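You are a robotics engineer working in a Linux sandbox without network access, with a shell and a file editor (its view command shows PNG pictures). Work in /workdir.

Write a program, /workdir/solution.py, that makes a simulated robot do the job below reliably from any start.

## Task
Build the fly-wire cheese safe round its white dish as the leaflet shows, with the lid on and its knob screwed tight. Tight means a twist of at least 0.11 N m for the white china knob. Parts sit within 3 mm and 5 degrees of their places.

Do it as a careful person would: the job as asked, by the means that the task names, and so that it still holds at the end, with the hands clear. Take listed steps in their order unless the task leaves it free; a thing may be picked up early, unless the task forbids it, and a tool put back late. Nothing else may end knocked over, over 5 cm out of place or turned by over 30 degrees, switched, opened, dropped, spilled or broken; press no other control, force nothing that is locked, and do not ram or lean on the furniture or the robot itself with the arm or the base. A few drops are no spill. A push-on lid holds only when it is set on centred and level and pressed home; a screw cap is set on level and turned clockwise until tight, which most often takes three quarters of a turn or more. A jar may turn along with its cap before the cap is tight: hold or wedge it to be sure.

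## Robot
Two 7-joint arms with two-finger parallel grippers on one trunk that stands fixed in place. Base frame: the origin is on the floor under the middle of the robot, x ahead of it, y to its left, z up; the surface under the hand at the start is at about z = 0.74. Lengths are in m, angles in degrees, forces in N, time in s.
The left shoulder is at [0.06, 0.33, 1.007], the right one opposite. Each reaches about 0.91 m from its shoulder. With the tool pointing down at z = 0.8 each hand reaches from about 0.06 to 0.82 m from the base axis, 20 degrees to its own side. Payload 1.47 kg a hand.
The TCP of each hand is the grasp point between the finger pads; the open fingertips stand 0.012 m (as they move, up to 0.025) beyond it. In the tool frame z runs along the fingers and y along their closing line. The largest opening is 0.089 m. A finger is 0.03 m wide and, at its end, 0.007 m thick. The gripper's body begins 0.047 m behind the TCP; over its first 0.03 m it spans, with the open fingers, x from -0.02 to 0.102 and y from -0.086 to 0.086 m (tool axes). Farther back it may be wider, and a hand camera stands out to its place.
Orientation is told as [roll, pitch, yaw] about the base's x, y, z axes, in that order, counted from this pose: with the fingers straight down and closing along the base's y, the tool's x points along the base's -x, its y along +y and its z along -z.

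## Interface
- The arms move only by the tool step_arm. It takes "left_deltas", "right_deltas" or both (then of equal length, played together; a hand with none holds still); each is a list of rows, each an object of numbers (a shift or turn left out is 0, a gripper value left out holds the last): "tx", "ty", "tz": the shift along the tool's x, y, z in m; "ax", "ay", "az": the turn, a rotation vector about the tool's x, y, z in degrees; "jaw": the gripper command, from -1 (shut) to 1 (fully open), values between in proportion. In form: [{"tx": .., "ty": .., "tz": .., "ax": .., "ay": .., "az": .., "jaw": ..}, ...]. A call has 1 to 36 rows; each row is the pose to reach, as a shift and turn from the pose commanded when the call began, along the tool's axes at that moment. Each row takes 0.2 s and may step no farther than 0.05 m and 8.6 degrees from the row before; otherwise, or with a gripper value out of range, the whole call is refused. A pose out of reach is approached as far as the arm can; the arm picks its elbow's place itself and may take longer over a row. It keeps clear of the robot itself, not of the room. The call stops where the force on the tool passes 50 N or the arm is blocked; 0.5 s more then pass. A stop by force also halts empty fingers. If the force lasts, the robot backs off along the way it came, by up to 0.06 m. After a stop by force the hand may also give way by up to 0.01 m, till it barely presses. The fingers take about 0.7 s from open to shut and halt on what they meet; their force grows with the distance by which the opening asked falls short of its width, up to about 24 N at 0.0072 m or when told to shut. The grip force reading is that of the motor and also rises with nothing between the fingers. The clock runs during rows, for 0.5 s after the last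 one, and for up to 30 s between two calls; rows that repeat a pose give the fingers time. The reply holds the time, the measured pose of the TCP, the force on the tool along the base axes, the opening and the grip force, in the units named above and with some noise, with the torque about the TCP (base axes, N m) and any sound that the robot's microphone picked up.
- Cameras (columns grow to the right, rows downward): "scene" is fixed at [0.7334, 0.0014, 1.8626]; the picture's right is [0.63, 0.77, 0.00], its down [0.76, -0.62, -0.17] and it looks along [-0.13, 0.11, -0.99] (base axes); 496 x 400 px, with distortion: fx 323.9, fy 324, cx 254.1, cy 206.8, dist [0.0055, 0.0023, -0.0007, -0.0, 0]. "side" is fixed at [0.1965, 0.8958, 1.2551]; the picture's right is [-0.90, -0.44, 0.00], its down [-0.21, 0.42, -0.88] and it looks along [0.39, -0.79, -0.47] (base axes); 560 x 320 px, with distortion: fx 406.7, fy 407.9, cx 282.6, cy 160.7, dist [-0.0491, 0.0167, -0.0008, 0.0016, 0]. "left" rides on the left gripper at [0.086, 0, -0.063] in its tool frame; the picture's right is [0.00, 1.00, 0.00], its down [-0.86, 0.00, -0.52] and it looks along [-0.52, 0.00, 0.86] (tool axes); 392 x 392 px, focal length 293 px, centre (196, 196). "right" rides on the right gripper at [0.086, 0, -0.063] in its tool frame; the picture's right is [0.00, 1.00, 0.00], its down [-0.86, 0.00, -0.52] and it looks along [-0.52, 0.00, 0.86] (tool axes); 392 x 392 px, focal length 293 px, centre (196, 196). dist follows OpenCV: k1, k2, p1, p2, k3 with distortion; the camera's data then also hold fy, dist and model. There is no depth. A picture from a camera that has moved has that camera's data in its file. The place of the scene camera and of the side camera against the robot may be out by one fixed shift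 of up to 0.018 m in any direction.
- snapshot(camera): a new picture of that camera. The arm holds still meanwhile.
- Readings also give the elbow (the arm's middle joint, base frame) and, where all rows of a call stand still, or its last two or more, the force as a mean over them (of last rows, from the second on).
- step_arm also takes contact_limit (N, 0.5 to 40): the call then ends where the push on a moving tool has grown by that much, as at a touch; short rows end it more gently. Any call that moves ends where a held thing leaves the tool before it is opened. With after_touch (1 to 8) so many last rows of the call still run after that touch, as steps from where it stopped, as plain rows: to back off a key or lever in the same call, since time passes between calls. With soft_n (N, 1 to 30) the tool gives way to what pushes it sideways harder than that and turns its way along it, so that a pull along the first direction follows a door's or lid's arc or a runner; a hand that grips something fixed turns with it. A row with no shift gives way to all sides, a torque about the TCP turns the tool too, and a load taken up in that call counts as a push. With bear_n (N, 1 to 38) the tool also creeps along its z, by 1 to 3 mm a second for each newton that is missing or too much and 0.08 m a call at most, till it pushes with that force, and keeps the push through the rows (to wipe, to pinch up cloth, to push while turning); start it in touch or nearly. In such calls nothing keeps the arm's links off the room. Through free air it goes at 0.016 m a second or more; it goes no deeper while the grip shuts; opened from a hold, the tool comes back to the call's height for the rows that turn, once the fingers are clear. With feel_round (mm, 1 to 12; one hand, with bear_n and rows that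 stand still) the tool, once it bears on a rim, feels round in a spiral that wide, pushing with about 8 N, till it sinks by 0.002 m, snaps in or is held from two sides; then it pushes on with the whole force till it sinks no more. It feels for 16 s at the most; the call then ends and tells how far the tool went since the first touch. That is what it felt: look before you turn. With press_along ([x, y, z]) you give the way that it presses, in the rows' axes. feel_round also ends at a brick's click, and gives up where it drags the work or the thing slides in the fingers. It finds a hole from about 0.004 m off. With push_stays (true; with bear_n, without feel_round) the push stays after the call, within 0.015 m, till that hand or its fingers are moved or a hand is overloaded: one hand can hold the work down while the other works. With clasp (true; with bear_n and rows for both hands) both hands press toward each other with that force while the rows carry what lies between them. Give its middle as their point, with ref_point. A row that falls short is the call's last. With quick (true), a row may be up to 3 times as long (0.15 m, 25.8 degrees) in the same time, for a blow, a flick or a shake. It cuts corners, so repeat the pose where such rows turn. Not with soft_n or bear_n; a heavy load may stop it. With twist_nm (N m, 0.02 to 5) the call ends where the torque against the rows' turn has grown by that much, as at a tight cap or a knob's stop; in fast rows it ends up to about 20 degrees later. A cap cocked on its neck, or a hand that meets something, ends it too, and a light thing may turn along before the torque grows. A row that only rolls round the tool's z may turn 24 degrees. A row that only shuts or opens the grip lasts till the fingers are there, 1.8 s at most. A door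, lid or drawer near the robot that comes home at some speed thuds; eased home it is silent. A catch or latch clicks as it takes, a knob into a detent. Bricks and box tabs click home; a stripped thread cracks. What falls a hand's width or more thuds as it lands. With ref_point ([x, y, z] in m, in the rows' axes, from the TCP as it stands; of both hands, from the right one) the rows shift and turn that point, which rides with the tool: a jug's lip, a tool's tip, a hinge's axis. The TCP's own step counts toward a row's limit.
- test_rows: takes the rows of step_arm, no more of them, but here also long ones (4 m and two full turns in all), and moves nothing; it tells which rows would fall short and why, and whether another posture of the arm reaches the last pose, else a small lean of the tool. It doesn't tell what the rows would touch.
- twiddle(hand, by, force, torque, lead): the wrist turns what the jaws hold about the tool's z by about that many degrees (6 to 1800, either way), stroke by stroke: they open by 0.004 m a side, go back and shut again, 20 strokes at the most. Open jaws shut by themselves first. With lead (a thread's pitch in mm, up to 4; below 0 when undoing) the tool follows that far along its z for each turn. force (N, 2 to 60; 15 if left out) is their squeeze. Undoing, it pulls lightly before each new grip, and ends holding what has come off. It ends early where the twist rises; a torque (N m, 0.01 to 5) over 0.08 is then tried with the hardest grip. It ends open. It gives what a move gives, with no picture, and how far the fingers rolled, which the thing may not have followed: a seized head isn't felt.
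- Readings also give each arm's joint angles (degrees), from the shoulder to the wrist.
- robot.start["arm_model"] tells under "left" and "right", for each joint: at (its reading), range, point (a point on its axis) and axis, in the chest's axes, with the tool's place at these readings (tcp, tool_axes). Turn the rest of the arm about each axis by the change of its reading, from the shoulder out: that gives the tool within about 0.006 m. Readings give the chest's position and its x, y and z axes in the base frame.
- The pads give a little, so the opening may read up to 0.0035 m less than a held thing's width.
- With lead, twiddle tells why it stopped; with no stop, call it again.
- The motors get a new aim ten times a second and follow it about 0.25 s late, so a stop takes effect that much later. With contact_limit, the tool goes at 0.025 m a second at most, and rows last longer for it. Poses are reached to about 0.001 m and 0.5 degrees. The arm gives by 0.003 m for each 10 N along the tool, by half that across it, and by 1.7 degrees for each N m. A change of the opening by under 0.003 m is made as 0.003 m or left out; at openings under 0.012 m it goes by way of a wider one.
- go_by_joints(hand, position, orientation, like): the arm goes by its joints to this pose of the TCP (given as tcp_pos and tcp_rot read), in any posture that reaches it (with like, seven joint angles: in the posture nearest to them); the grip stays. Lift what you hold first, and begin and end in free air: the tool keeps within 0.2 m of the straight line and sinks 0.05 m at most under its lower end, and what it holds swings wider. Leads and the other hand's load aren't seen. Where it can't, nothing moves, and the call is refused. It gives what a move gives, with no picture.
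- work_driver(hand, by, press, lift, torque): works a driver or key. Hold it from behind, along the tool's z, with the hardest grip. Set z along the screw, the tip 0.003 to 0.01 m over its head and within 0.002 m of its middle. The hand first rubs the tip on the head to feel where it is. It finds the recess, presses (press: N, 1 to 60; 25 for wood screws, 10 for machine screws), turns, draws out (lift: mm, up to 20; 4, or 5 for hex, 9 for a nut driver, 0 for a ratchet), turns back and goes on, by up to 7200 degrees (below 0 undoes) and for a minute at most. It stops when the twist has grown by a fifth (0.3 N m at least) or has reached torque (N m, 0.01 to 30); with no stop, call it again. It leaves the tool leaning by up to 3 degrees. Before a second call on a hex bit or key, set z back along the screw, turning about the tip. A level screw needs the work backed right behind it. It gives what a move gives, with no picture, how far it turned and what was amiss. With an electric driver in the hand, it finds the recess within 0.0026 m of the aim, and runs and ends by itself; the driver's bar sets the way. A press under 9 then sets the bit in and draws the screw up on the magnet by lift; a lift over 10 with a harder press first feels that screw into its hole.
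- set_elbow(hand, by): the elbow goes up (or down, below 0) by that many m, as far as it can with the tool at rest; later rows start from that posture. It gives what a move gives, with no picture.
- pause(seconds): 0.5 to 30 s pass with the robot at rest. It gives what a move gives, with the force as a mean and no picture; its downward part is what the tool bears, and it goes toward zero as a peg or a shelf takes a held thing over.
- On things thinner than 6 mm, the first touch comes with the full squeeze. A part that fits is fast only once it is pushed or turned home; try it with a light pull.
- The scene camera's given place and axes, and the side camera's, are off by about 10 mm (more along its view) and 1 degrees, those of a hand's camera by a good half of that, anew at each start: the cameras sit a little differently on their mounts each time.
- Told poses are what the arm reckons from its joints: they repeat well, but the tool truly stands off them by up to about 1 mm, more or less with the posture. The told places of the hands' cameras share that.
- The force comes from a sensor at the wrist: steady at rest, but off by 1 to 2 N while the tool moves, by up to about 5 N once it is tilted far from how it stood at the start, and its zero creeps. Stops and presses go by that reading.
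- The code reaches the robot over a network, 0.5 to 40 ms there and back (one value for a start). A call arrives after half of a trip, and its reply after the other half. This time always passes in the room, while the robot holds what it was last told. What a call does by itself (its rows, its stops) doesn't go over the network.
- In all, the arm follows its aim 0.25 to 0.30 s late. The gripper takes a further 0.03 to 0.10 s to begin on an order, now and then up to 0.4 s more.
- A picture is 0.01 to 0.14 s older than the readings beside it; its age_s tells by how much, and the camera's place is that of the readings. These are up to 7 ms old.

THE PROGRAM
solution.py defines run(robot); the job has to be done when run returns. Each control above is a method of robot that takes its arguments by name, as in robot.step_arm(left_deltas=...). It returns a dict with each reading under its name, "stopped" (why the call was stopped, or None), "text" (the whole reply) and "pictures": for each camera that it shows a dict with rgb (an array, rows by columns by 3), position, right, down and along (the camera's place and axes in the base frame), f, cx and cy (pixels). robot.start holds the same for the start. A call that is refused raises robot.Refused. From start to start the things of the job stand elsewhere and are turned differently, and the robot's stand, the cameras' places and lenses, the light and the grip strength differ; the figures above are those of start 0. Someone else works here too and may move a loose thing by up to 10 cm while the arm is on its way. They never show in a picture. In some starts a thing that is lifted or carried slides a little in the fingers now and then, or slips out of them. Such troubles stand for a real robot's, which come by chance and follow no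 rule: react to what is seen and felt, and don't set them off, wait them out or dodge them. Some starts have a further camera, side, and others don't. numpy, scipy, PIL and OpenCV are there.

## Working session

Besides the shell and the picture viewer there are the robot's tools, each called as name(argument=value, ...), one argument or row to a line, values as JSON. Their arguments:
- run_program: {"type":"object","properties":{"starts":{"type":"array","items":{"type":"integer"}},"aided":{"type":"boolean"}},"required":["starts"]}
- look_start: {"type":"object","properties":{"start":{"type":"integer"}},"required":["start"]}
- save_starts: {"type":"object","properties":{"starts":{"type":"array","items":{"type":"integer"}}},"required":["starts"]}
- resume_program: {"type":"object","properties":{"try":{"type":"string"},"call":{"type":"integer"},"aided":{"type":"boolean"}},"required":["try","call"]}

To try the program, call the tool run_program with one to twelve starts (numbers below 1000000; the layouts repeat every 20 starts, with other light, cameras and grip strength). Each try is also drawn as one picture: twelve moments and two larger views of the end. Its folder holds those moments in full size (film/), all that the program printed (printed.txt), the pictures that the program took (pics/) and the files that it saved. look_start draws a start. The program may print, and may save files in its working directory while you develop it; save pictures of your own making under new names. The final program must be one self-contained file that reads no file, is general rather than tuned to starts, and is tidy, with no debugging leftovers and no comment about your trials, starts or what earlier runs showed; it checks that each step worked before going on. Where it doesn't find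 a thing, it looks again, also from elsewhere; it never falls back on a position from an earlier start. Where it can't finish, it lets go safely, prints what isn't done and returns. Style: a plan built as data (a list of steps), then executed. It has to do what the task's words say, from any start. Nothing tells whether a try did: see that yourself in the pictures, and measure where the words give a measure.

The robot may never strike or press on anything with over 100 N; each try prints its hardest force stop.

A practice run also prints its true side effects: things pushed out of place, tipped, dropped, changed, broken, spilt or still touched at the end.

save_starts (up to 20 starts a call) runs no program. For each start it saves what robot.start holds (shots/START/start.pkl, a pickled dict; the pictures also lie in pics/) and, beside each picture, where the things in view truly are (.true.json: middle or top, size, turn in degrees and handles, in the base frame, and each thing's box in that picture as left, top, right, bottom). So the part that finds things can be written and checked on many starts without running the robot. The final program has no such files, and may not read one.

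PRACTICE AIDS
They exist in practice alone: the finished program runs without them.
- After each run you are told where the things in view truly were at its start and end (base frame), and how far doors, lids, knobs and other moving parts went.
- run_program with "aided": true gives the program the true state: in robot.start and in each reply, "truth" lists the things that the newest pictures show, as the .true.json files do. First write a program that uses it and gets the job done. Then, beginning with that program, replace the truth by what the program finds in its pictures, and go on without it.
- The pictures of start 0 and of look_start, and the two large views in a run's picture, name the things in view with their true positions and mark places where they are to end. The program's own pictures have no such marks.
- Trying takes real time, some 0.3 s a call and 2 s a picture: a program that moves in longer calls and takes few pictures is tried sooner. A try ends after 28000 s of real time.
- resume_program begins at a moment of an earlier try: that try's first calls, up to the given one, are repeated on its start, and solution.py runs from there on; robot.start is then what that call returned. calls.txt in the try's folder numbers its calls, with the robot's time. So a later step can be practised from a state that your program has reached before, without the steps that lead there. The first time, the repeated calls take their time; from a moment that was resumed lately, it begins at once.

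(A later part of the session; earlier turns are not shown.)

```bash
cd /workdir; cat src/60_scene.py
```

```text
# --------------------------------------------------------------------------------- what is known

class Thing:
    """A thing and its pose on what holds it: another thing, an arm or, with None, the table."""

    def __init__(self, kind, holder=None, local=None):
        self.kind, self.shape, self.holder, self.local = kind, SHAPES[kind], holder, local
        self.rack, self.seat, self.fallen = holder, None, False

    @property
    def place(self):
        return self.local if self.holder is None else self.holder.place @ self.local

    def put(self, holder, place):
        self.holder, self.local = holder, place if holder is None else inverse(holder.place) @ place
        self.fallen = False

    def become(self, kind):
        self.kind, self.shape = kind, SHAPES[kind]

    def right(self):
        """Takes a toppled part as its upright self again."""
        if self.kind != self.name:
            self.local = self.local @ TOPPLED[self.name]
            self.become(self.name)

    @property
    def name(self):
        """Its kind when it stands upright."""
        return self.kind.removeprefix("lying_")

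    def chain(self):
        """This thing and what bears it, down to an arm or None."""
        return [self] + (self.holder.chain() if isinstance(self.holder, Thing) else [self.holder])

    @property
    def root(self):
        return self.chain()[-2]


def pairs(things, origin=np.eye(4)):
    return [(thing.shape, inverse(origin) @ thing.place) for thing in things]


# What stands on the table, in the order of the search, and the turn after which it looks the same.
KIT = {"base": 90, "frame": 90, "lid": 90, "panel_rack": 180, "post_rack": 180, "leaflet": 36, "dish": 0, "knob": 0}
ON_TABLE = np.array([0.003, 0.003, 0, 1.5, 0, 0])
IN_SEAT = np.array([0.001, 0.001, 0.0015, 1, 1, 1])
IN_RACK = np.array([0.001, 0.0005, 0, 0.5, 1, 3])
ASKEW = np.array([0.0025, 0.0025, 0.003, 2, 2.5, 2.5])


class Scene:
    """The arms, the things and the wall, as far as they are known."""

    def __init__(self, robot):
        self.arms = [Arm(robot, side) for side in ("left", "right")]
        self.things = [Thing(kind) for kind in KIT]
        for kind, slots in SLOTS.items():
            self.things += [Thing(kind, self.one(kind + "_rack"), slot) for slot in slots]
        self.table, self.wall, self.homes, self.calibrated = None, -1.0, {}, False

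    def all(self, kind):
        return [thing for thing in self.things if thing.kind == kind]

    def one(self, kind):
        return self.all(kind)[0]

    def group(self, holder):
        """A thing with all that it bears, or all that an arm holds."""
        return [thing for thing in self.things if holder in thing.chain()]

    def standing(self, without=()):
        return [thing for thing in self.group(None) if thing.root.local is not None and thing not in without]

    def other(self, arm):
        return self.arms[1 - self.arms.index(arm)]

    def room(self):
        """The table and the wall beside it, with the switch on the wall."""
        low, high = np.array(self.table or [(0.2, -1.0), (1.2, 1.0)])
        room = Shape("table").block(*(high - low) / 2 + 0.008, TABLE - 0.5, TABLE - 0.003, *(low + high) / 2)
        room.block(1.5, 0.2, 0, 2, y=self.wall - 0.2).block(1.5, 0.2, 1.08, 1.22, y=self.wall - 0.185)
        return [(room, np.eye(4))]

    def obstacles(self, arm, without=(), more=()):
        other, body = self.other(arm), Shape("white")
        middles, radii = arm_balls(other.side, other.parking, hand_balls(WIDEST))
        for (x, y, z), radius in zip(middles[0][radii > 0.02], radii[radii > 0.02]):
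            body.block(radius, radius, z - radius, z + radius, x, y)
        return Obstacles(pairs(self.standing(without)) + self.room() + [(body, np.eye(4)), *more])

    def riders(self, arm):
        """Balls that fill the hand and what it holds, even if that slides down a little, in the tool's frame."""
        balls = [hand_balls(arm.opening)]
        for (shape, place), sag in product(pairs(self.group(arm), arm.place), (0, 0.01)):
            points = carry(place @ pose(z=-sag), shape.skeleton())
            balls.append(np.c_[points, np.zeros(len(points))])
        return np.concatenate(balls)

    def gaps(self, arm, postures):
        """The least gap between an arm with its load and all else, for rows of joint angles."""
        return self.obstacles(arm).gaps(*arm_balls(arm.side, postures, self.riders(arm)))

    def look(self, arm):
        return Picture(arm.snapshot(), arm, self.group(arm))

    def cover(self, pictures, without):
        return {picture: pairs(self.standing(without)) + picture.hand(without) for picture in pictures}

    def measure(self, pictures, thing, doubt, pivot=None, search=True, by=None):
        """Fits a thing by moving it about `pivot` (in its holder's frame); it is judged `by` all that it bears."""
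        judged, doubt = by or self.group(thing), np.asarray(doubt, float)
        pivot, rest = (thing.local, np.eye(4)) if pivot is None else (pivot, inverse(pivot) @ thing.local)

        def layout(x):
            move = np.zeros(6)
            move[doubt > 0] = x
            thing.local = pivot @ pose(*move) @ rest
            return [(picture, picture.camera, *pair) for pair in pairs(judged) for picture in pictures]

        fit = Fit(layout, doubt[doubt > 0], self.cover(pictures, judged), search)
        layout(fit.x)
        return fit

    def confirm(self, pictures, thing, doubt, pivot=None, by=None, widths=(0, 1, 3), drops=(), sure=0.55):
        """Measures a thing, near its pose, more widely and lower by `drops`; if it is not there, it keeps its pose."""
        start, best, found = thing.local, 0.0, None
        for width, drop in [(width, 0.0) for width in widths] + [(1, drop) for drop in drops]:
            if best < 0.95:
                thing.local = start @ pose(z=-drop)
                fit = self.measure(pictures, thing, max(width, 1) * np.asarray(doubt), pivot, width > 0, by)
                better = fit.count > 12 and fit.support > best + 0.015 * width + 2 * drop
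                if better and (fit.support > sure + 0.015 * width or (width < 2 and fit.nearness > 0.65)):
                    best, found = fit.support, thing.local
        thing.local = start if found is None else found
        return found is not None

    def by_arm(self, pictures, thing):
        """The pictures of the arm that is nearer to a thing, and those of the other."""
        arms = sorted(self.arms, key=lambda arm: np.linalg.norm(SHOULDERS[arm.side] - thing.place[:3, 3]))
        return [[picture for picture in pictures if picture.arm is arm] for arm in arms]

    def confirm_piecemeal(self, pictures, rack):
        """Measures a rack and then each of its parts by itself, as these may lean in their slots."""
        racked = [part for part in self.group(rack) if part.rack is rack]
        if not (racked and self.confirm(pictures, rack, ON_TABLE, by=[rack], widths=(1,), sure=0.7)):
            return False
        for part in racked:
            self.confirm(pictures, part, IN_RACK)
        return self.confirm(pictures, rack, ON_TABLE)

    def stands(self, pictures, thing):
        """Measures a thing on the table in the pictures of the nearer arm, or else in those of the other."""
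        views = self.by_arm(pictures, thing)
        return any(self.confirm(some, thing, ON_TABLE) for some in views) or self.confirm_piecemeal(views[0], thing)

    def search(self, pictures, roughly=False):
        """Measures all that stands on the table, and finds what is not where it was; tells what is missing."""
        roots = [thing for thing in self.things if thing.holder is None and not thing.fallen]
        lost = [root for root in roots if root.local is None or not self.stands(pictures, root)]
        overview = Overview(pictures, pairs(thing for thing in self.standing() if thing.root not in lost))
        if self.table is None:
            self.table = GRID[overview.table].min(0)[:2], GRID[overview.table].max(0)[:2]
            self.wall = self.table[0][1] - 0.012
        missing = []
        for root in lost:
            before, half = root.local, KIT.get(root.kind, 360) / 2
            root.local = np.eye(4)
            yaws = np.arange(-half, half + 1, 3 if root.kind == "leaflet" else 6)
            yaws += 0 if before is None else yaw_of(before)
            for _, root.local in overview.candidates(pairs(self.group(root)), yaws):
                if roughly or root.kind == "leaflet" or self.stands(pictures, root):
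                    overview.leave_out(pairs(self.group(root)))
                    if before is not None and apart(before, root.local)[0] > 0.02:
                        self.homes[root] = root.local
                    break
            else:
                root.local = before
                if any(thing.kind in HANDLING for thing in self.group(root)):
                    missing.append(root.kind)
        return missing + [thing.kind for thing in self.things if thing.fallen and not self.find_fallen(pictures, thing)]

    def best_match(self, pictures, thing):
        """How well, and at which pose, a fallen part fits best; it may lie on other things or lean on them.

        A pose counts for more where it accounts for a patch of the part's colour that nothing else accounts for.
        """
        others, points, colour = self.standing([thing]), thing.shape.skeleton(), thing.shape.colour
        overviews = [Overview(pictures, pairs(other for other in others if other.shape.colour in colours))
                     for colours in (("paper", colour), ("paper",))]
        spots = [spot for overview in overviews for spot in overview.sightings(thing)]
        slotted = thing.rack if thing.kind in SLOTS else None
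        around = Obstacles(pairs(other for other in others if other is not slotted) + self.room())
        alike = Obstacles(pairs(other for other in others if other.shape.colour == colour))
        best, found = 0.0, thing.local
        for leans, lowest in (([(0, 0)], 0.0), (product((20, 40), range(0, 360, 45)), -0.15)):
            rises = np.arange(lowest, 0.2, 0.004)[:, None] * UP
            for (lean, heading), spot in product(leans, spots if best < 1.1 else []):
                start = spot @ pose(yaw=heading, pitch=lean) @ pose(yaw=-heading) @ pose(*-points.mean(0))
                clear = around.gaps(carry(start, points) + rises[:, None], 0) > 0
                thing.local = shifted(start, rises[clear.argmax()])
                for doubt in (2 * ASKEW, ASKEW):
                    fit = self.measure(self.by_arm(pictures, thing)[0], thing, doubt)
                placed = carry(thing.local, points)[None]
                middle = placed.mean(1)[None]
                possible = around.gaps(placed, 0)[0] > -0.008 and alike.gaps(middle, 0)[0] > 0.001
                fresh = overviews[0].likeness(colour, 0.0, 0.9 * placed + 0.1 * middle).mean()
                score = fit.support + min(fresh, 0.3)
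                if possible and fit.count > 30 and fit.support > 0.65: DBGM(fit.support, fresh, fit.count, thing)
                if possible and fit.count > 30 and fit.support > 0.65 and score > best:
                    best, found = score, thing.local
        thing.local = found
        return best, found

    def find_fallen(self, pictures, thing):
        """Looks for a fallen part, toppled or upright; tells if it is found."""
        matches = []
        for kind in ["lying_" + thing.name] * (thing.name in TOPPLED) + [thing.name]:
            if all(score < 1.18 for score, *_ in matches):
                thing.become(kind)
                matches.append((*self.best_match(pictures, thing), kind))
        score, thing.local, kind = max(matches, key=lambda match: match[0])
        thing.become(kind)
        gap = Obstacles(pairs(self.standing([thing]))).gaps(carry(thing.local, thing.shape.skeleton())[None], 0)[0]
        if score and gap > 0.005 and thing.local[2, 3] < TABLE + 0.008:
            thing.put(None, pose(*thing.local[:2, 3], TABLE, yaw_of(thing.local)))
            return self.stands(pictures, thing)
        return score > 0

    def calibrate(self, pictures, things=()):
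        """Finds a camera's place on its tool from its pictures of the fingers and of flat things on the table."""
        arm, best = pictures[0].arm, None
        starts = [MOUNT @ pose(*shift) for shift in product((0, -0.006, 0.006), (0, -0.006, 0.006), (0, -0.008, 0.008))]
        doubt = [0.001, 0.001, 0.001] if things else [0.003, 0.003, 0.005]
        for start in [arm.mount] * 3 if things else starts:
            def layout(x):
                moved = [(thing.shape, thing.place @ pose(dx, dy, 0, yaw))
                         for thing, (dx, dy, yaw) in zip(things, x[6:].reshape(-1, 3))]
                return [(picture, picture.tool @ start @ pose(*x[:6]), *pair)
                        for picture in pictures for pair in moved + [(picture.fingers, picture.tool)]]

            fit = Fit(layout, doubt + [0.4] * 3 + [0.003, 0.003, 2] * len(things), self.cover(pictures, things))
            if best is None or fit.merit > best.merit:
                best, arm.mount = fit, start @ pose(*fit.x[:6])
            if best.support > 0.85:
                return
            doubt = [2 * entry for entry in doubt] if things else doubt
        if best.support < 0.7:
            raise Trouble(f"the {arm.side} camera's pictures do not fit")
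```

```bash
cd /workdir; cat src/70_planning.py
```

```text
# -------------------------------------------------------------------------------- grips and ways

VIEW_BACK, HOVER, LIFT = 0.055, 0.025, 0.035
LEAST_GAP, LEAST_SPARE = 0.004, 0.006


def effort(arm, stages, opening=0.0, obstacles=None):
    """The cost of each option, given as a row of the tool's poses; infinite if out of reach or in the way."""
    stages = np.stack(stages, -3)
    joints, spare = solve(arm.side, stages)
    cost = np.where(spare > LEAST_SPARE, strain(joints, spare), np.inf).reshape(-1, stages.shape[-3]).max(1)
    joints = joints.reshape(len(cost), -1, 7)
    cost[np.ptp(joints, axis=1).max(1) > 60] = np.inf
    able = np.isfinite(cost)
    if obstacles is not None and able.any():
        gaps = obstacles.gaps(*arm_balls(arm.side, joints[able].reshape(-1, 7), hand_balls(opening)))
        gaps = gaps.reshape(able.sum(), -1).min(1)
        cost[able] += np.where(gaps > LEAST_GAP, np.maximum(0.02 - gaps, 0) / 0.01, np.inf)
    return cost.reshape(stages.shape[:-3])


def grip_costs(scene, arm, thing, gone=(), more=()):
    """The cost of taking a thing by each of its grips, with some things gone and some more in the way."""
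    how = HANDLING[thing.kind]
    tools = thing.place @ how.grips
    stages = [tools @ pose(z=-VIEW_BACK), tools, pose(z=LIFT) @ tools]
    return effort(arm, stages, how.opening, scene.obstacles(arm, [thing, *gone], more)) + how.costs


def seat_costs(scene, arm, thing, goals, locals_, entry):
    """The cost of setting a thing on each goal (rows) from each of its poses in the hand (columns)."""
    how = HANDLING[thing.kind]
    tools = pose(z=0.003) @ np.asarray(goals)[:, None] @ np.linalg.inv(locals_)
    stages = [pose(z=entry + HOVER) @ tools, tools, tools @ pose(z=-VIEW_BACK)]
    return effort(arm, stages, how.opening, scene.obstacles(arm, [thing]))


def choose(scene, thing, goals, upright=False, sliding=False):
    """The cost, arm and grip of the easiest way to bring a thing to one of the goals."""
    how, options = HANDLING[thing.kind], []
    for arm in scene.arms:
        costs = np.where(upright & ~how.upright, np.inf, grip_costs(scene, arm, thing))
        able = np.isfinite(costs)
        if able.any() and sliding:
            tools = [place @ how.grips[able] for place in between(thing.place, goals[0], (0, 0.5, 1))]
            costs[able] += effort(arm, tools, how.opening, scene.obstacles(arm, scene.group(thing.root)))
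        elif able.any():
            costs[able] += seat_costs(scene, arm, thing, goals, np.linalg.inv(how.grips[able]), how.entry).min(0)
        options.append((costs.min(), arm, how.grips[costs.argmin()]))
    return min(options, key=lambda option: option[0])


def lookout(scene, thing, tool, guides):
    """A pose at or somewhat above `tool` from which the camera sees enough of the guides past a held part."""
    arm, turn = thing.holder, pose(yaw=yaw_of(tool))
    shifts = carry(turn, [(0, 0, 0), *product((0, -0.02, 0.02, -0.04, 0.04), (0, -0.03, 0.03), (0.025, 0.06, 0.1))])
    tools = np.array([shifted(tool, shift) for shift in shifts])
    costs = effort(arm, [tools], arm.opening, scene.obstacles(arm)) + np.linalg.norm(shifts, axis=1) / 0.04
    costs[scene.gaps(arm, solve(arm.side, tools)[0]) < 0] = np.inf
    for i in np.flatnonzero(np.isfinite(costs)):
        camera, sight = tools[i] @ arm.mount, np.zeros((2, 2))
        cover = pairs(scene.standing()) + [(finger_shape(arm.opening), tools[i]), (thing.shape, tools[i] @ thing.local)]
        for shape, place in pairs(guides):
            points, ways = shape.outline(carry(inverse(place), camera[:3, 3]), FOCAL)
            points, ways = carry(place, points), ways @ place[:3, :3].T
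            seen = carry(inverse(camera), points)
            shown = (np.abs(seen[:, :2]) < 0.62 * seen[:, 2:]).all(1) & ~hidden(points, camera[:3, 3], cover)
            normals = unit(np.cross(ways, points - camera[:3, 3]))[shown, :2]
            sight += normals.T @ normals
        costs[i] += 20 / (np.linalg.eigvalsh(sight)[0] + 1)
    return tools[costs.argmin()]


def route(scene, arm, goal):
    """Postures by way of which the arm gets to a posture, clear of everything and, with a load, low."""
    obstacles, riders, loaded = scene.obstacles(arm), scene.riders(arm), bool(scene.group(arm))
    ends = np.array([arm.joints, goal])
    tools, end_gaps = link_frames(arm.side, ends)[-1], scene.gaps(arm, ends)
    if end_gaps[1] < -0.003:
        raise Trouble(f"there is no room where the {arm.side} arm is to go")

    @cache
    def crowding(a, b):
        joints = np.linspace(a, b, 3 + int((np.abs(np.subtract(b, a)) * (1, 1, 1, 1, 0.5, 0.5, 0.3)).max() / 1.5))
        gaps = obstacles.gaps(*arm_balls(arm.side, joints, riders))
        off = np.linalg.norm(link_frames(arm.side, joints)[-1][:, None, :3, 3] - tools[:, :3, 3], axis=2)
        wanted = np.minimum(0.04, (end_gaps + 0.3 * off).min(1))
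        clear = (gaps > np.minimum(0.008, (end_gaps - 0.002 + 0.1 * off).min(1))).all()
        return 200 * np.maximum(wanted - gaps, 0).max() if clear else np.inf

    def length(way):
        points = link_frames(arm.side, way)[-1][:, :3, 3]
        heights = (points[1:, 2] + points[:-1, 2]) / 2 - TABLE
        return len(way) + loaded * 100 * np.linalg.norm(np.diff(points, axis=0), axis=1) @ heights

    def above(tool):
        rises = (np.arange(0.82, 1.2, 0.025) if loaded else np.arange(0.88, 1.2, 0.06)) - tool[2, 3]
        postures = [solve(arm.side, raised(arm.side, tool, rise)) for rise in rises[rises > 0.02]]
        return [[]] + [[tuple(joints[0])] for joints, spare in postures if spare[0] > 0]

    best_cost, best = np.inf, None
    for aside in ((0, 0, 0), (-0.04, 0, 0), (0, 0.04, 0), (0, -0.04, 0), (0.04, 0, 0)):
        choices = product(([], [PARKING]), *(above(shifted(tool, aside)) for tool in tools))
        ways = [[tuple(ends[0]), *up, *middle, *down, tuple(ends[1])] for middle, up, down in choices]
        for cost, way in sorted(zip(map(length, ways), ways), key=lambda option: option[0]):
            for a, b in zip(way, way[1:]):
                cost += crowding(a, b) if cost < best_cost else 0
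            if cost < best_cost:
                best_cost, best = cost, way
        if best is not None:
            return np.array(best[1:])
    raise Trouble(f"no clear way was found for the {arm.side} arm")


def room_for(scene, thing, places, around):
    """The gap between a thing at each of these places and the table's edge or the (shape, pose) pairs around."""
    hx, hy, _ = thing.shape.corners(np.eye(4)).max((0, 1))
    footprint = np.array(list(product(spread(-hx, hx, 0.02), spread(-hy, hy, 0.02), [0.008])))
    points = footprint @ places[:, :3, :3].transpose(0, 2, 1) + places[:, None, :3, 3]
    borne = places[:, None, :2, 3] if thing.kind == "lying_panel" else points[..., :2]
    edge = np.minimum(borne - scene.table[0], scene.table[1] - borne).min((1, 2))
    return np.minimum(Obstacles(around).gaps(points, 0.0), edge + 0.005)


def free_spots(scene, thing, near, reserved=()):
    """Places on the table with room for a part and well within reach, the best ones first."""
    yaws, step = (range(0, 360, 45), 0.03) if thing.kind == "lying_post" else ([yaw_of(near)], 0.012)
    spots = np.array([pose(x, y, TABLE, yaw) for x, y, yaw in product(*map(spread, *scene.table, (step, step)), yaws)])
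    reach = np.min([np.linalg.norm(spots[:, :2, 3] - at[:2], axis=1) for at in SHOULDERS.values()], 0)
    gaps = room_for(scene, thing, spots, pairs(scene.standing([thing])) + list(reserved))
    costs = np.linalg.norm((spots - near)[:, :2, 3], axis=1) / 0.2 + np.maximum(np.abs(reach - 0.5) - 0.1, 0) / 0.03
    costs += np.where(gaps > 0.007, np.maximum(0.06 - gaps, 0) / 0.02 + 0.02 / np.maximum(gaps, 0.007), np.inf)
    return spots[np.argsort(costs)[:min(120, np.isfinite(costs).sum())]]


def ease_of_building(scene, places):
    """The cost of reaching all seats that are still free, with the base at each of these places."""
    total, offsets = np.zeros(len(places)), {"base": np.eye(4)}
    for kind, how in HANDLING.items():
        loose = [thing for thing in scene.all(kind) if thing.seat is None]
        if how.seats:
            offsets[kind] = offsets[how.holder] @ how.seats[0]
        if how.seats and loose:
            side = min(SHOULDERS, key=lambda side: np.linalg.norm(SHOULDERS[side] - loose[0].place[:3, 3]))
            usable = how.upright | (kind != "knob")
            for seat in free_seats(scene, kind):
                goals = pose(z=how.entry + HOVER) @ places @ offsets[how.holder] @ how.seats[seat]
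                joints, spare = solve(side, goals[:, None] @ how.grips[usable])
                costs = np.where(spare > LEAST_SPARE + 0.004, strain(joints, spare), 30).reshape(len(places), -1)
                total += (costs + how.costs[usable]).min(1)
    return total


def ease_of_fetching(scene, place, gone):
    """The cost of taking each part in its turn, past the safe as it will stand at this place."""
    total, gone, safe = 0.0, [scene.one("base"), scene.one("dish"), *gone], [(SHAPES["safe"], place)]
    for kind in ("post", "panel", "frame", "lid", "knob"):
        for thing in nearest_first([thing for thing in scene.all(kind) if thing not in gone]):
            total += min(12, *(grip_costs(scene, arm, thing, gone, safe).min() for arm in scene.arms))
            gone.append(thing)
    return total


def nearest_first(things):
    return sorted(things, key=lambda thing: min(np.linalg.norm(at - thing.place[:3, 3]) for at in SHOULDERS.values()))


def free_seats(scene, kind):
    return [i for i in range(len(HANDLING[kind].seats)) if all(thing.seat != i for thing in scene.all(kind))]


def free_slots(scene, thing):
    """The poses in which a part can be stood in its rack."""
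    taken = [other.local for other in scene.things if other.holder is thing.rack]
    slots = [slot for slot in SLOTS[thing.name] if all(apart(slot, other)[0] > 0.01 for other in taken)]
    upright = np.array([slot @ pose(yaw=yaw) for slot in slots for yaw in QUARTERS[::1 + (thing.name == "panel")]])
    if thing.kind == thing.name:
        return upright
    return np.concatenate([upright @ inverse(TOPPLED[thing.name]) @ turn for turn in HANDLING[thing.kind].turns])


def slides(scene, thing, shifts, yaws, movable=()):
    """Places that a thing can slide to in a straight line, with their costs and the movable things in the way."""
    moves = np.array([(x, y, yaw) for x, y, yaw in product(shifts, shifts, yaws)])
    ways = np.array([[shifted(thing.place @ pose(yaw=share * yaw), (share * x, share * y, 0)) for x, y, yaw in moves]
                     for share in np.linspace(0, 1, 5)])

    def crowding(things):
        gaps = np.array([room_for(scene, thing, places, pairs(things)) for places in ways])
        clear = (gaps > np.minimum(0.012, gaps[0] - 0.001)).all(0)
        return np.where(clear, np.maximum(0.04 - gaps[-1], 0) / 0.02, np.inf)

    costs = np.hypot(*moves.T[:2]) / 0.05 + np.abs(moves[:, 2]) / 20 + 3 * np.any(moves, axis=1)
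    costs += crowding(scene.standing([*scene.group(thing), *movable]))
    ways, costs = ways[:, np.isfinite(costs)], costs[np.isfinite(costs)]
    hindrances = np.array([crowding([other]) for other in movable]).reshape(-1, len(costs))
    in_the_way = [[other for other, cost in zip(movable, column) if cost == np.inf] for column in hindrances.T]
    return ways[-1], costs + np.minimum(hindrances, 4).sum(0), in_the_way


def supposing(thing, place, test):
    """The outcome of a test with a thing supposed to lie at another place."""
    kept, thing.holder, thing.local = (thing.holder, thing.local), None, place
    outcome = test()
    thing.holder, thing.local = kept
    return outcome


def drag_goals(scene, thing):
    """Places to draw a lying part to, over what it lies on: near by for a post, over the table's edge for a panel."""
    start, (near, right), (far, left) = pose(*thing.place[:2, 3], TABLE, yaw_of(thing.place)), *scene.table
    if thing.kind == "lying_post":
        ends = start[:2, 3] + list(product(spread(-0.12, 0.12, 0.02), repeat=2))
    else:
        ends = [(near + 0.02, y) for y in spread(right + 0.06, left - 0.06, 0.02)]
        ends += [(x, left - 0.02) for x in spread(near + 0.06, far - 0.06, 0.02)]
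    around = [pair for pair in pairs(scene.standing([thing])) if room_for(scene, thing, start[None], [pair]) > -0.004]
    shifts = np.c_[ends - start[:2, 3], np.zeros(len(ends))]
    gaps = np.array([np.minimum(*(room_for(scene, thing, np.array([shifted(start, shift + rise * UP) for shift in part]),
                                           around) for rise in (0, 0.02))) for part in np.linspace(0, shifts, 12)])
    costs = np.linalg.norm(shifts, axis=1) / 0.1 + np.maximum(0.04 - gaps[-1], 0) / 0.02
    costs[(gaps < np.minimum(0.005, gaps[0] - 0.002)).any(0)] = np.inf
    return [shifted(start, shifts[i]) for i in np.argsort(costs) if np.isfinite(costs[i])]


def choose_press(scene, thing, place):
    """The cost, arm and pose of the tool for the easiest way to press on a lying part and draw it to a place."""
    top = pose(z=thing.shape.corners(np.eye(4))[..., 2].max())
    tools = pose(*(thing.place @ top)[:3, 3], yaw_of(thing.place)) @ PRESSES.grips
    stages = [pose(*shift) @ tools for shift in (VIEW_BACK * UP, *np.linspace(0, (place - thing.place)[:3, 3], 4))]
    options = []
    for arm in scene.arms:
        costs = effort(arm, [pose(z=0.005) @ stage for stage in stages], 0, scene.obstacles(arm, [thing])) + PRESSES.costs
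        options.append((costs.min(), arm, tools[costs.argmin()]))
    return min(options, key=lambda option: option[0])
```

```bash
cd /workdir; cat src/80_skills.py
```

```text
# ---------------------------------------------------------------------------------------- skills

def drive(scene, arm, joints):
    """Takes an arm to a posture by a clear way, and minds what it holds."""
    if np.abs(arm.joints - joints).max() > 1:
        for posture in route(scene, arm, joints):
            arm.swing(posture)
            check_hold(scene, arm)
            if arm.stopped:
                raise Trouble(f"the {arm.side} arm was stopped on its way")


def park(scene, arm):
    """Takes an arm to where it waits, with the wrist turned so that a load is clear."""
    postures = arm.parking + np.outer((0, 70, -70, 140, -140), np.eye(7)[6])
    drive(scene, arm, postures[np.argmax(np.minimum(scene.gaps(arm, postures), 0.04))])


def travel(scene, arm, tool):
    """Takes an arm to a pose of its tool, with the other arm out of the way."""
    joints, spare = solve(arm.side, tool)
    if spare[0] < 0:
        raise Trouble(f"a place is out of the {arm.side} arm's reach")
    park(scene, scene.other(arm))
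    if apart(arm.place, tool)[0] < 0.012 and np.abs(arm.joints - joints[0]).max() < 15:
        arm.slide(tool)
    else:
        drive(scene, arm, joints[0])


def held(scene, arm):
    return next((thing for thing in scene.things if thing.holder is arm), None)


def lose(thing):
    """Notes that a part has fallen and is to be looked for."""
    thing.put(None, pose(*thing.place[:2, 3], TABLE, yaw_of(thing.place)))
    thing.seat, thing.fallen = None, True


def check_hold(scene, arm):
    thing = held(scene, arm)
    if thing and arm.opening < HANDLING[thing.kind].width - 0.004:
        arm.jaws(HANDLING[thing.kind].opening)
        lose(thing)
        raise Trouble(f"the {thing.kind} has slipped out of the fingers")


def survey_pictures(scene, arm, shift=(0.0, 0.0)):
    out, pictures = np.sign(SHOULDERS[arm.side][1]), []
    if not held(scene, arm):
        arm.jaws(WIDEST)
    for x, y, heading, slant in ((0.6, 0.28, 0, -5), (0.55, 0.05, -90, 0), (0.55, 0.27, 90, 0)):
        view = view_pose(MOUNT, (x + shift[0], (y + shift[1]) * out, TABLE), 0.55, heading * out, slant)
        if scene.gaps(arm, solve(arm.side, view)[0])[0] > 0.01:
            travel(scene, arm, view)
            pictures.append(scene.look(arm))
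    return pictures


def survey(scene):
    """Looks over the table with both hands, again from elsewhere if need be, till all things are found."""
    for shift in ((0.0, 0.0), (-0.1, -0.03), (-0.02, 0.05)):
        views = [survey_pictures(scene, arm, shift) for arm in scene.arms]
        if not scene.calibrated:
            for pictures in views:
                scene.calibrate(pictures)
            scene.search(sum(views, []), roughly=True)
            for pictures in views:
                scene.calibrate(pictures, [scene.one(kind) for kind in ("base", "frame", "lid")])
            scene.calibrated = True
            turn_parking_outward(scene)
        missing = scene.search(sum(views, []))
        if not missing:
            scene.homes = {thing: thing.local for thing in scene.things if thing.holder is None} | scene.homes
            return
    raise Trouble("not found: " + ", ".join(missing))


def turn_parking_outward(scene):
    """Has each arm wait as far to its own side as the wall lets it."""
    for arm in scene.arms:
        postures = np.array([(heading, *PARKING[1:]) for heading in range(-30, 1, 5)], float)
        gaps = Obstacles(scene.room()).gaps(*arm_balls(arm.side, postures, hand_balls(WIDEST)))
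        arm.parking = postures[np.argmax(np.minimum(gaps, 0.05))]


def observe(scene, arm, thing):
    """Looks at a thing and measures it with all that it stands together with."""
    picture, root, doubt = scene.look(arm), thing.root, ASKEW if thing.fallen or thing.kind != thing.name else ON_TABLE
    if not (scene.confirm([picture], root, doubt) or scene.confirm_piecemeal([picture], root)):
        raise Trouble(f"the {root.kind} is not where it was")
    return picture


def find_grooves(pictures, post):
    """Turns a post's pose by quarter turns till its grooves lie where the pictures are dark."""
    scores = np.zeros(4)
    for picture, i in product(pictures, range(4)):
        side = post.place @ pose(0, 0, POST_LENGTH, QUARTERS[i])
        facing = unit(carry(inverse(side), picture.camera[:3, 3])[:2])[0]
        spots = [(0.01, -0.007), (0.01, -0.003)] if facing > 0.7 else [(0.007, 0), (0.008, 0)]
        points = carry(side, [[(x, y, z) for x, z in spots] for y in (-0.007, 0, 0.007)])
        light = np.log(picture.rgb.astype(np.float32).mean(2) + 3)
        left, middle, right = sample(light, picture.project(points)).mean(1)
        scores[i] += (facing > -0.7) * ((left + right) / 2 - middle - 0.3)
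    post.local = post.local @ pose(yaw=QUARTERS[np.argmax(scores + np.roll(scores, -1))])


def take(scene, thing, chooser):
    """Grips a thing as `chooser` proposes, once a close look has shown it to be where it is expected."""
    how, pictures = HANDLING[thing.kind], []
    for _ in range(5):
        cost, arm, grip = chooser()
        if not np.isfinite(cost):
            raise Trouble(f"no grip was found for the {thing.kind}")
        expected = thing.place
        arm.jaws(how.opening)
        travel(scene, arm, expected @ grip @ pose(z=-VIEW_BACK))
        pictures.append(observe(scene, arm, thing))
        if thing.kind == "post":
            find_grooves(pictures, thing)
        if np.less(apart(expected, thing.place), (0.005, 4)).all():
            break
    else:
        raise Trouble(f"the {thing.kind} keeps showing elsewhere")
    tool = thing.place @ grip
    arm.slide(tool @ pose(z=-0.04))
    if arm.slide(tool, 0.004, contact_limit=8):
        arm.jaws(0)
        if abs(arm.opening - how.width) < 0.003:
            return arm, grip
        arm.jaws(how.opening)
    arm.slide(arm.aim @ pose(z=-VIEW_BACK))
    raise Trouble(f"the {thing.kind} was not gripped")


def pick_up(scene, thing, goals, upright=False):
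    slack = HANDLING[thing.kind].slack
    arm, grip = take(scene, thing, lambda: choose(scene, thing, goals(), upright))
    miss = inverse(arm.place) @ thing.place @ grip
    thing.put(arm, arm.place @ pose(miss[0, 3], 0, miss[2, 3], pitch=pitch_of(miss)) @ inverse(grip))
    if thing.kind == "lying_panel":
        thing.local = thing.local @ pose(yaw=180 * (grip[1, 3] > 0))
        thing.right()
    arm.slide(shifted(arm.aim, LIFT * UP), 0.006)
    check_hold(scene, arm)
    taken = thing.place
    measure_in_hand(scene, scene.look(arm), thing, slack)
    slid = taken[2, 3] - thing.place[2, 3]
    if slid > 0.009 and not thing.rack:
        raise Trouble(f"the {thing.kind} has slid to the fingertips")
    if slid > 0.004:
        arm.slide(shifted(arm.aim, slid * UP), 0.006)


def let_go(arm, thing, holder, place):
    arm.jaws(HANDLING[thing.kind].opening)
    thing.put(holder, place)
    arm.slide(arm.aim @ pose(z=-VIEW_BACK), 0.01)


def measure_in_hand(scene, picture, thing, slack=None):
    """Measures how far a part has slid and swung in the fingers; tells whether it was seen."""
    how = HANDLING[thing.kind]
    pinch = pose(z=how.depth, pitch=pitch_of(-thing.local))
    drops = np.arange(0.006, 0.031 if thing.rack else 0.019, 0.006)
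    return scene.confirm([picture], thing, how.slack if slack is None else slack, pinch, drops=drops, sure=0.4)


def find_toe(picture, panel):
    """Swings a held panel's pose till its near lower corner lies where its green ends in the picture."""
    end = np.sign(panel.local[0, 0]) * PANEL_HALF
    hinge, angles = pose(0.85 * end, 0, PANEL_HEIGHT), np.sign(end) * np.arange(6, -6, -0.05)
    swings = np.array([hinge @ pose(pitch=angle) @ inverse(hinge) for angle in angles])
    toes = np.array([(end, y, BEVEL, 1) for y in (-0.001, 0, 0.001)]) @ (panel.place @ swings).transpose(0, 2, 1)
    pixels = picture.project(toes[..., :3])
    colours = sample(picture.rgb.astype(np.float32), pixels, cv2.INTER_CUBIC).mean(1).clip(0) + 3
    tint = np.log(colours / colours[:, 1:2]) * (1, 0, 0.6)
    unlike = np.linalg.norm(tint - np.median(tint[:20], axis=0), axis=1)
    if unlike.max() > 0.11:
        border = np.argmax(unlike > unlike[np.argmax(unlike > 0.11):][:14].max() / 2)
        rise = np.gradient(sample(picture.colours, pixels, cv2.INTER_CUBIC)[..., 0].mean(1))
        rise *= np.exp(-((np.arange(len(rise)) - border - 2) / 7) ** 2)
        panel.local = panel.local @ swings[rise.argmax() if rise.max() > 0.55 * picture.grain else border]


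def line_up(scene, thing, guides, close):
    """Measures, in one picture, a held part and the things that it meets first on the way into its seat."""
    arm, root = thing.holder, guides[0].root
    check_hold(scene, arm)
    picture = scene.look(arm)
    if not (close or scene.confirm([picture], root, ON_TABLE) or scene.confirm([picture], root, ON_TABLE, by=guides)):
        raise Trouble(f"the {root.kind} is not where it was")
    if not measure_in_hand(scene, picture, thing):
        raise Trouble(f"the {thing.kind} is not seen as it should lie in the fingers")
    if thing.kind == "panel":
        find_toe(picture, thing)
    scene.confirm([picture], root, [0.001, 0.001, 0, 0, 0, 0], by=guides, widths=(0, 1))


def lower(arm, thing, goal, entry):
    """Lowers a held thing till it rests or catches; tells how far above the goal that is."""
    def height():
        return thing.place[2, 3] - goal[2, 3]

    free = arm.torque
    for end, step, limit in ((max(entry - 0.01, -0.008), 0.002, 3), (-0.008, 0.004, 5)):
        for _ in range(3):
            before = height()
            arrived = arm.slide(shifted(arm.aim, (end - before) * UP), step, contact_limit=limit)
            if thing.kind == "panel" and abs((arm.torque - free) @ arm.place[:3, 1]) > 0.16:
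                return height()
            if arrived:
                break
            if height() < 0.002 or before - height() < 0.0007:
                return height()
    return height()


def insert(scene, thing, holder, seats, entry):
    """Brings a held part over the easiest of some seats, lines it up by sight, lowers it home and lets go."""
    arm = thing.holder
    costs = seat_costs(scene, arm, thing, holder.place @ seats, thing.local[None], entry)[:, 0]
    if not np.isfinite(costs.min()):
        raise Trouble(f"the {thing.kind}'s seat is out of reach with this grip")
    local, home, guides = seats[costs.argmin()], min(entry / 2, 0.007), [holder]
    if holder.kind == "base" and thing.kind in ("panel", "frame"):
        guides = [post for post in scene.all("post") if np.linalg.norm((post.local - local)[:2, 3]) < 0.11]

    def over(height):
        return shifted(holder.place @ local, (entry + height) * UP) @ inverse(thing.local)

    for _ in range(4):
        travel(scene, arm, lookout(scene, thing, over(HOVER), guides))
        line_up(scene, thing, guides, close=False)
        for _ in range(3):
            arm.slide(over(0.02), 0.015)
            arm.slide(over(0.005), 0.005, contact_limit=5)
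            line_up(scene, thing, guides, close=True)
            if np.less(apart(thing.place, over(0.005) @ thing.local), (0.0025, 1.5)).all():
                break
            arm.slide(shifted(arm.aim, 0.012 * UP))
        arm.slide(over(0.003))
        above = lower(arm, thing, holder.place @ local, entry)
        if above > 0.0025 and thing.name in ("post", "frame", "knob"):
            arm.bear(8, feel_round=3)
            above = thing.place[2, 3] - (holder.place @ local)[2, 3]
        if above < home:
            return let_go(arm, thing, holder, holder.place @ local)
        arm.slide(shifted(arm.aim, (entry + HOVER - above) * UP), 0.006)
    raise Trouble(f"the {thing.kind} does not go into its seat")


def looks_at(scene, arm, thing):
    """Pictures of a thing: from where the arm is, and then from two other sides."""
    yield scene.look(arm)
    middle, headings = thing.shape.corners(thing.place).mean((0, 1)), np.arange(0, 360, 30)
    views = np.array([view_pose(arm.mount, middle, 0.24, heading, 35) for heading in headings])
    costs = effort(arm, [views], arm.opening, scene.obstacles(arm))
    for _ in range(2):
        if np.isfinite(costs.min()):
            travel(scene, arm, views[costs.argmin()])
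            yield scene.look(arm)
            costs[np.cos(np.radians(headings - headings[costs.argmin()])) > 0.6] = np.inf


def check_seated(scene, arm, thing):
    """Measures a part that has just been let go; it has to lie at its seat."""
    local, found = thing.local, None
    for picture in looks_at(scene, arm, thing):
        if scene.confirm([picture], thing.root, ON_TABLE) and scene.confirm([picture], thing, IN_SEAT, sure=0.65):
            found, thing.local = thing.local, local
            if np.less(apart(found, local), (0.003, 4)).all():
                if thing.kind in ("dish", "frame", "lid"):
                    thing.local = pose(*found[:2, 3], local[2, 3], yaw_of(found))
                return
    if found is None:
        lose(thing)
        raise Trouble(f"the {thing.kind} is not in its seat")
    thing.local = found
    raise Trouble(f"the {thing.kind} does not lie as it should")


def set_down(scene, thing, spots):
    """Sets a held part on the table at the first of these spots that its arm can serve."""
    arm, foot = thing.holder, thing.shape.corners(np.eye(4))[..., 2].min()
    for spot in spots:
        goals = spot @ pose(z=-foot) @ HANDLING[thing.kind].turns
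        costs = seat_costs(scene, arm, thing, goals, thing.local[None], 0.0)[:, 0]
        if np.isfinite(costs.min()):
            goal = goals[costs.argmin()]
            travel(scene, arm, shifted(goal, HOVER * UP) @ inverse(thing.local))
            measure_in_hand(scene, scene.look(arm), thing)
            arm.slide(shifted(goal, 0.015 * UP) @ inverse(thing.local))
            if lower(arm, thing, goal, 0.0) > 0.008:
                arm.slide(shifted(arm.aim, LIFT * UP), 0.006)
                raise Trouble(f"something is in the way under the {thing.kind}")
            return let_go(arm, thing, None, goal)
    raise Trouble(f"no free spot was found for the {thing.kind}")


def put_back(scene, thing):
    """Puts a held part into a free slot of its rack, or else on the table near where it lay."""
    if thing.kind in SLOTS:
        insert(scene, thing, thing.rack, free_slots(scene, thing), RACK_ENTRY)
    else:
        set_down(scene, thing, free_spots(scene, thing, scene.homes.get(thing, thing.place)))


def shove(scene, handle, place):
    """Slides what `handle` stands in, or is, to another place on the table."""
    root = handle.root
    arm, _ = take(scene, handle, lambda: shove_grip(scene, handle, place))
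    offset = inverse(root.place) @ arm.aim
    if handle is root:
        arm.slide(shifted(arm.aim, 0.003 * UP), 0.002)
    arm.slide(shifted(place, 0.003 * UP * (handle is root)) @ offset, 0.006, 2.0, contact_limit=20)
    root.local = pose(*(arm.place @ inverse(offset))[:2, 3], TABLE, yaw_of(arm.place @ inverse(offset)))
    if handle is root:
        arm.slide(shifted(arm.aim, -0.003 * UP), 0.002)
    let_go(arm, handle, handle.holder, handle.place)
    observe(scene, arm, root)


def shove_grip(scene, handle, place):
    return choose(scene, handle, [place @ inverse(handle.root.place) @ handle.place], upright=True, sliding=True)


def drag(scene, thing, serves):
    """Presses on a lying part with the fingertips and draws it to a place that `serves`; then looks where it is."""
    for place in drag_goals(scene, thing):
        if supposing(thing, place, serves):
            cost, arm, press = choose_press(scene, thing, place)
            if np.isfinite(cost):
                break
    else:
        raise Trouble(f"the {thing.name} lies where it can be neither gripped nor drawn out")
    arm.jaws(0)
    travel(scene, arm, shifted(press, VIEW_BACK * UP))
    arm.slide(shifted(press, -0.005 * UP), 0.003, contact_limit=3)
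    arm.bear(5)
    arm.bear(5, (place - thing.place)[:3, 3] * (1, 1, 0))
    arm.slide(shifted(arm.aim, VIEW_BACK * UP), 0.01)
    lose(thing)
    survey(scene)
```

```bash
cd /workdir; cat src/90_plan.py
```

```text
# ----------------------------------------------------------------------------------------- steps

STROKE, THREAD, TIGHT = 260, 0.001, 0.18


def bring_base_near(scene):
    """Slides the empty base to where its seats are easy to reach, if that is worth it."""
    base, movable = scene.one("base"), [scene.one(kind) for kind in ("frame", "lid", "knob", "dish")]
    places, costs, in_the_way = slides(scene, base, np.arange(-9, 10) * 0.02, (0, -15, 15, -30, 30), movable)
    costs += ease_of_building(scene, places)
    for i in sorted(np.argsort(costs)[:25], key=lambda i: costs[i] + ease_of_fetching(scene, places[i], in_the_way[i])):
        if np.allclose(places[i], base.place):
            return
        if np.isfinite(shove_grip(scene, base, places[i])[0]):
            for thing in in_the_way[i]:
                set_aside(scene, thing, [(base.shape, place) for place in between(base.place, places[i], (0.5, 1))])
            return shove(scene, base, places[i])


def bring_panels_near(scene):
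    """Draws the panel rack a little nearer if its farthest panel is hard to reach."""
    rack, how = scene.one("panel_rack"), HANDLING["panel"]
    panels = nearest_first([panel for panel in scene.all("panel") if panel.holder is rack])
    if not panels or min(grip_costs(scene, arm, panels[-1]).min() for arm in scene.arms) < 2.5:
        return
    places, costs, _ = slides(scene, rack, np.arange(-8, 9) * 0.005, (0, -8, 8, -15, 15, -22, 22))
    tools = (places @ panels[-1].local)[:, None] @ how.grips
    reach = [effort(arm, [tools @ pose(z=-VIEW_BACK), pose(z=LIFT) @ tools]) for arm in scene.arms]
    costs += 3 * np.min(reach + how.costs, (0, 2))
    costs[~np.less([apart(place, scene.homes[rack]) for place in places], (0.043, 23)).all(1)] = np.inf
    if np.isfinite(costs.min()) and not np.allclose(places[costs.argmin()], rack.place):
        shove(scene, panels[0], places[costs.argmin()])


def set_aside(scene, thing, reserved=(), serves=lambda: True):
    """Moves a part to a free spot on the table that `serves`."""
    spots = (spot for spot in free_spots(scene, thing, thing.place, reserved) if supposing(thing, spot, serves))
    for spot in spots:
        goals = spot @ HANDLING[thing.kind].turns
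        if np.isfinite(choose(scene, thing, goals)[0]):
            pick_up(scene, thing, lambda: goals)
            return set_down(scene, thing, chain([spot], spots))
    raise Trouble(f"no free spot was found for the {thing.kind}")


def fetch(scene, thing, goals, upright):
    """Picks a thing up for its goals; if no grip serves at both ends, it is first moved to a better place."""
    def serves():
        return np.isfinite(choose(scene, thing, goals(), upright)[0])

    for _ in range(5):
        if thing.holder is not None or serves():
            break
        out_of_grip = all(np.isinf(grip_costs(scene, arm, thing).min()) for arm in scene.arms)
        if thing.kind == "lying_panel" or (thing.kind == "lying_post" and out_of_grip):
            drag(scene, thing, serves)
        else:
            set_aside(scene, thing, serves=serves)
    pick_up(scene, thing, goals, upright)


def stand_up(scene, thing):
    """Stands a toppled part in its rack again."""
    fetch(scene, thing, lambda: thing.rack.place @ free_slots(scene, thing), upright=True)
    insert(scene, thing, thing.rack, free_slots(scene, thing), RACK_ENTRY)
    thing.right()


def fit_part(scene, kind):
    """Puts the next part of a kind into the farthest of its free seats."""
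    for thing in scene.all("lying_" + kind):
        stand_up(scene, thing)
    how = HANDLING[kind]
    holder = scene.one(how.holder)
    loose = nearest_first([thing for thing in scene.all(kind) if thing.seat is None])
    thing = next((thing for thing in loose if thing.holder is not thing.rack), loose[0])
    shoulder = min(SHOULDERS.values(), key=lambda shoulder: np.linalg.norm(shoulder - thing.place[:3, 3]))
    seat = max(free_seats(scene, kind), key=lambda i: np.linalg.norm((holder.place @ how.seats[i])[:3, 3] - shoulder))
    fetch(scene, thing, lambda: holder.place @ how.seats[seat] @ how.turns, upright=kind == "knob")
    arm = thing.holder
    insert(scene, thing, holder, how.seats[seat] @ how.turns, how.entry)
    check_seated(scene, arm, thing)
    thing.seat = seat


def screw_knob(scene):
    """Turns the knob down its stud, stroke by stroke, and then tight."""
    knob, how = scene.one("knob"), HANDLING["knob"]

    def wound_back():
        costs = [np.median(grip_costs(scene, arm, knob)[how.upright]) for arm in scene.arms]
        arm, grip = scene.arms[np.argmin(costs)], how.grips[how.upright][0]
        wrist = SENSES[arm.side][6] * solve(arm.side, knob.place @ grip)[0][0, 6]
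        return min(costs), arm, grip @ pose(yaw=-STROKE / 2 - wrist)

    arm, grip = take(scene, knob, wound_back)
    arm.roll(90, 15, bear_n=3, twist_nm=0.1)
    tight = False
    for _ in range(14):
        free = arm.roll(STROKE / 2 - arm.wrist, 10, 0.0007, twist_nm=0.06)
        sunk = (arm.wrist + STROKE / 2) / 360 * THREAD
        knob.local = shifted(knob.local, -min(sunk, knob.local[2, 3] - BOSS_TOP) * UP)
        tight = not free and tighten(arm)
        if tight:
            break
        arm.jaws(0.042)
        arm.roll(-STROKE / 2 - arm.wrist, 22)
        arm.slide(knob.place @ grip)
        arm.jaws(0)
    let_go(arm, knob, knob.holder, knob.place)
    if not tight:
        raise Trouble("the knob has not come tight")
    check_seated(scene, arm, knob)


def tighten(arm):
    """Turns on in small steps; tells whether the twist has come to that of a tight knob."""
    twists = [0.0]
    while arm.wrist < 160 and len(twists) < 25 and min(twists[-2:]) < TIGHT:
        arm.play([{"az": 1.0}] + [{"az": 2.0}] * 3, arm.aim @ pose(yaw=2))
        twists.append(arm.torque[2])
    return min(twists[-2:]) >= TIGHT


def clear_hands(scene):
    for arm in scene.arms:
        park(scene, arm)


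def empty_hands(scene):
    """Puts back what the hands hold; where that fails, it first looks over the table."""
    for thing in filter(None, [held(scene, arm) for arm in scene.arms]):
        try:
            put_back(scene, thing)
        except Trouble:
            survey(scene)
            if isinstance(thing.holder, Arm):
                put_back(scene, thing)


def let_go_safely(scene):
    """Puts back what the hands hold, or else sets it on the table, and takes them clear."""
    try:
        empty_hands(scene)
    except Trouble:
        for thing in filter(None, [held(scene, arm) for arm in scene.arms]):
            set_down(scene, thing, free_spots(scene, thing, thing.place))
    clear_hands(scene)


PLAN = [
    ("find the parts", survey),
    ("bring the panels within reach", bring_panels_near),
    ("set the base within reach", bring_base_near),
    ("put the dish into the recess", fit_part, "dish"),
    *[(f"stand post {number} in the base", fit_part, "post") for number in range(1, 5)],
    ("see that the panels are still within reach", bring_panels_near),
    *[(f"slide panel {number} into the grooves", fit_part, "panel") for number in range(1, 5)],
    ("set the top frame on the pegs", fit_part, "frame"),
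    ("put the lid on", fit_part, "lid"),
    ("set the knob on its stud", fit_part, "knob"),
    ("screw the knob tight", screw_knob),
    ("take the hands clear", clear_hands),
]


def carry_out(robot, scene, title, action, *arguments, attempts=5):
    """Does a step; after a trouble it empties the hands, looks round and tries again. Tells if it is done."""
    for attempt in range(attempts):
        try:
            if attempt and action is not survey:
                empty_hands(scene)
                survey(scene)
            action(scene, *arguments)
            return True
        except (Trouble, robot.Refused) as trouble:
            print(f"{title}: {trouble}")
    return False


def run(robot):
    scene = Scene(robot)
    for number, step in enumerate(PLAN):
        if not carry_out(robot, scene, *step):
            carry_out(robot, scene, "let go safely", let_go_safely, attempts=2)
            print("Not done: " + "; ".join(title for title, *_ in PLAN[number:]))
            return
    print("The cheese safe is built and its knob is tight.")
```

```bash
cd /workdir; sed -i '/DBGM/d' src/60_scene.py; dev/build.sh; awk 'length>120 {print FILENAME": "FNR": "length}' src/*.py; python3 -m pyflakes solution.py 2>&1 | head; cat dev/mock2.py | head -150; wc -l dev/mock.py
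```

```text
1857 solution.py
src/70_planning.py: 219: 121
src/70_planning.py: 233: 122
python3.13: No module named pyflakes
import mock
from mock import *
import lib
def trial(s,k):
    rng=np.random.default_rng(s*100+k); plan=list(lib.PLAN); nposts=rng.integers(0,4)
    def drop(sc):
        t=nearest_first([p for p in sc.all('post') if p.seat is None])[0]; a,b=t.place[:2,3],sc.one('base').place[:2,3]
        lose(t); t.become('lying_post'); pts=t.shape.skeleton(); ob=Obstacles(pairs(sc.standing([t])))
        while True:
            xy=a+(b-a)*rng.uniform(0,1)+rng.normal(size=2)*0.06; t.local=pose(*xy,TABLE,rng.uniform(-180,180))
            if ob.gaps(carry(t.local,pts)[None],0)[0]>0.002 and (xy>sc.table[0]+.02).all(): break
        LOG.clear(); LOG.append(f"n{nposts} ({xy[0]:.2f},{xy[1]:.2f},{yaw_of(t.local):.0f})")
    mock.PLAN[:]=plan[:4+nposts]+[('drop',drop)]+plan[4+nposts:5+nposts]
    try: go(s)
    finally: mock.PLAN[:]=plan
lib.find_grooves=lambda *a:None
if __name__=='__main__':
    for s in map(int,sys.argv[2:]): trial(s,int(sys.argv[1]))
52 dev/mock.py
```

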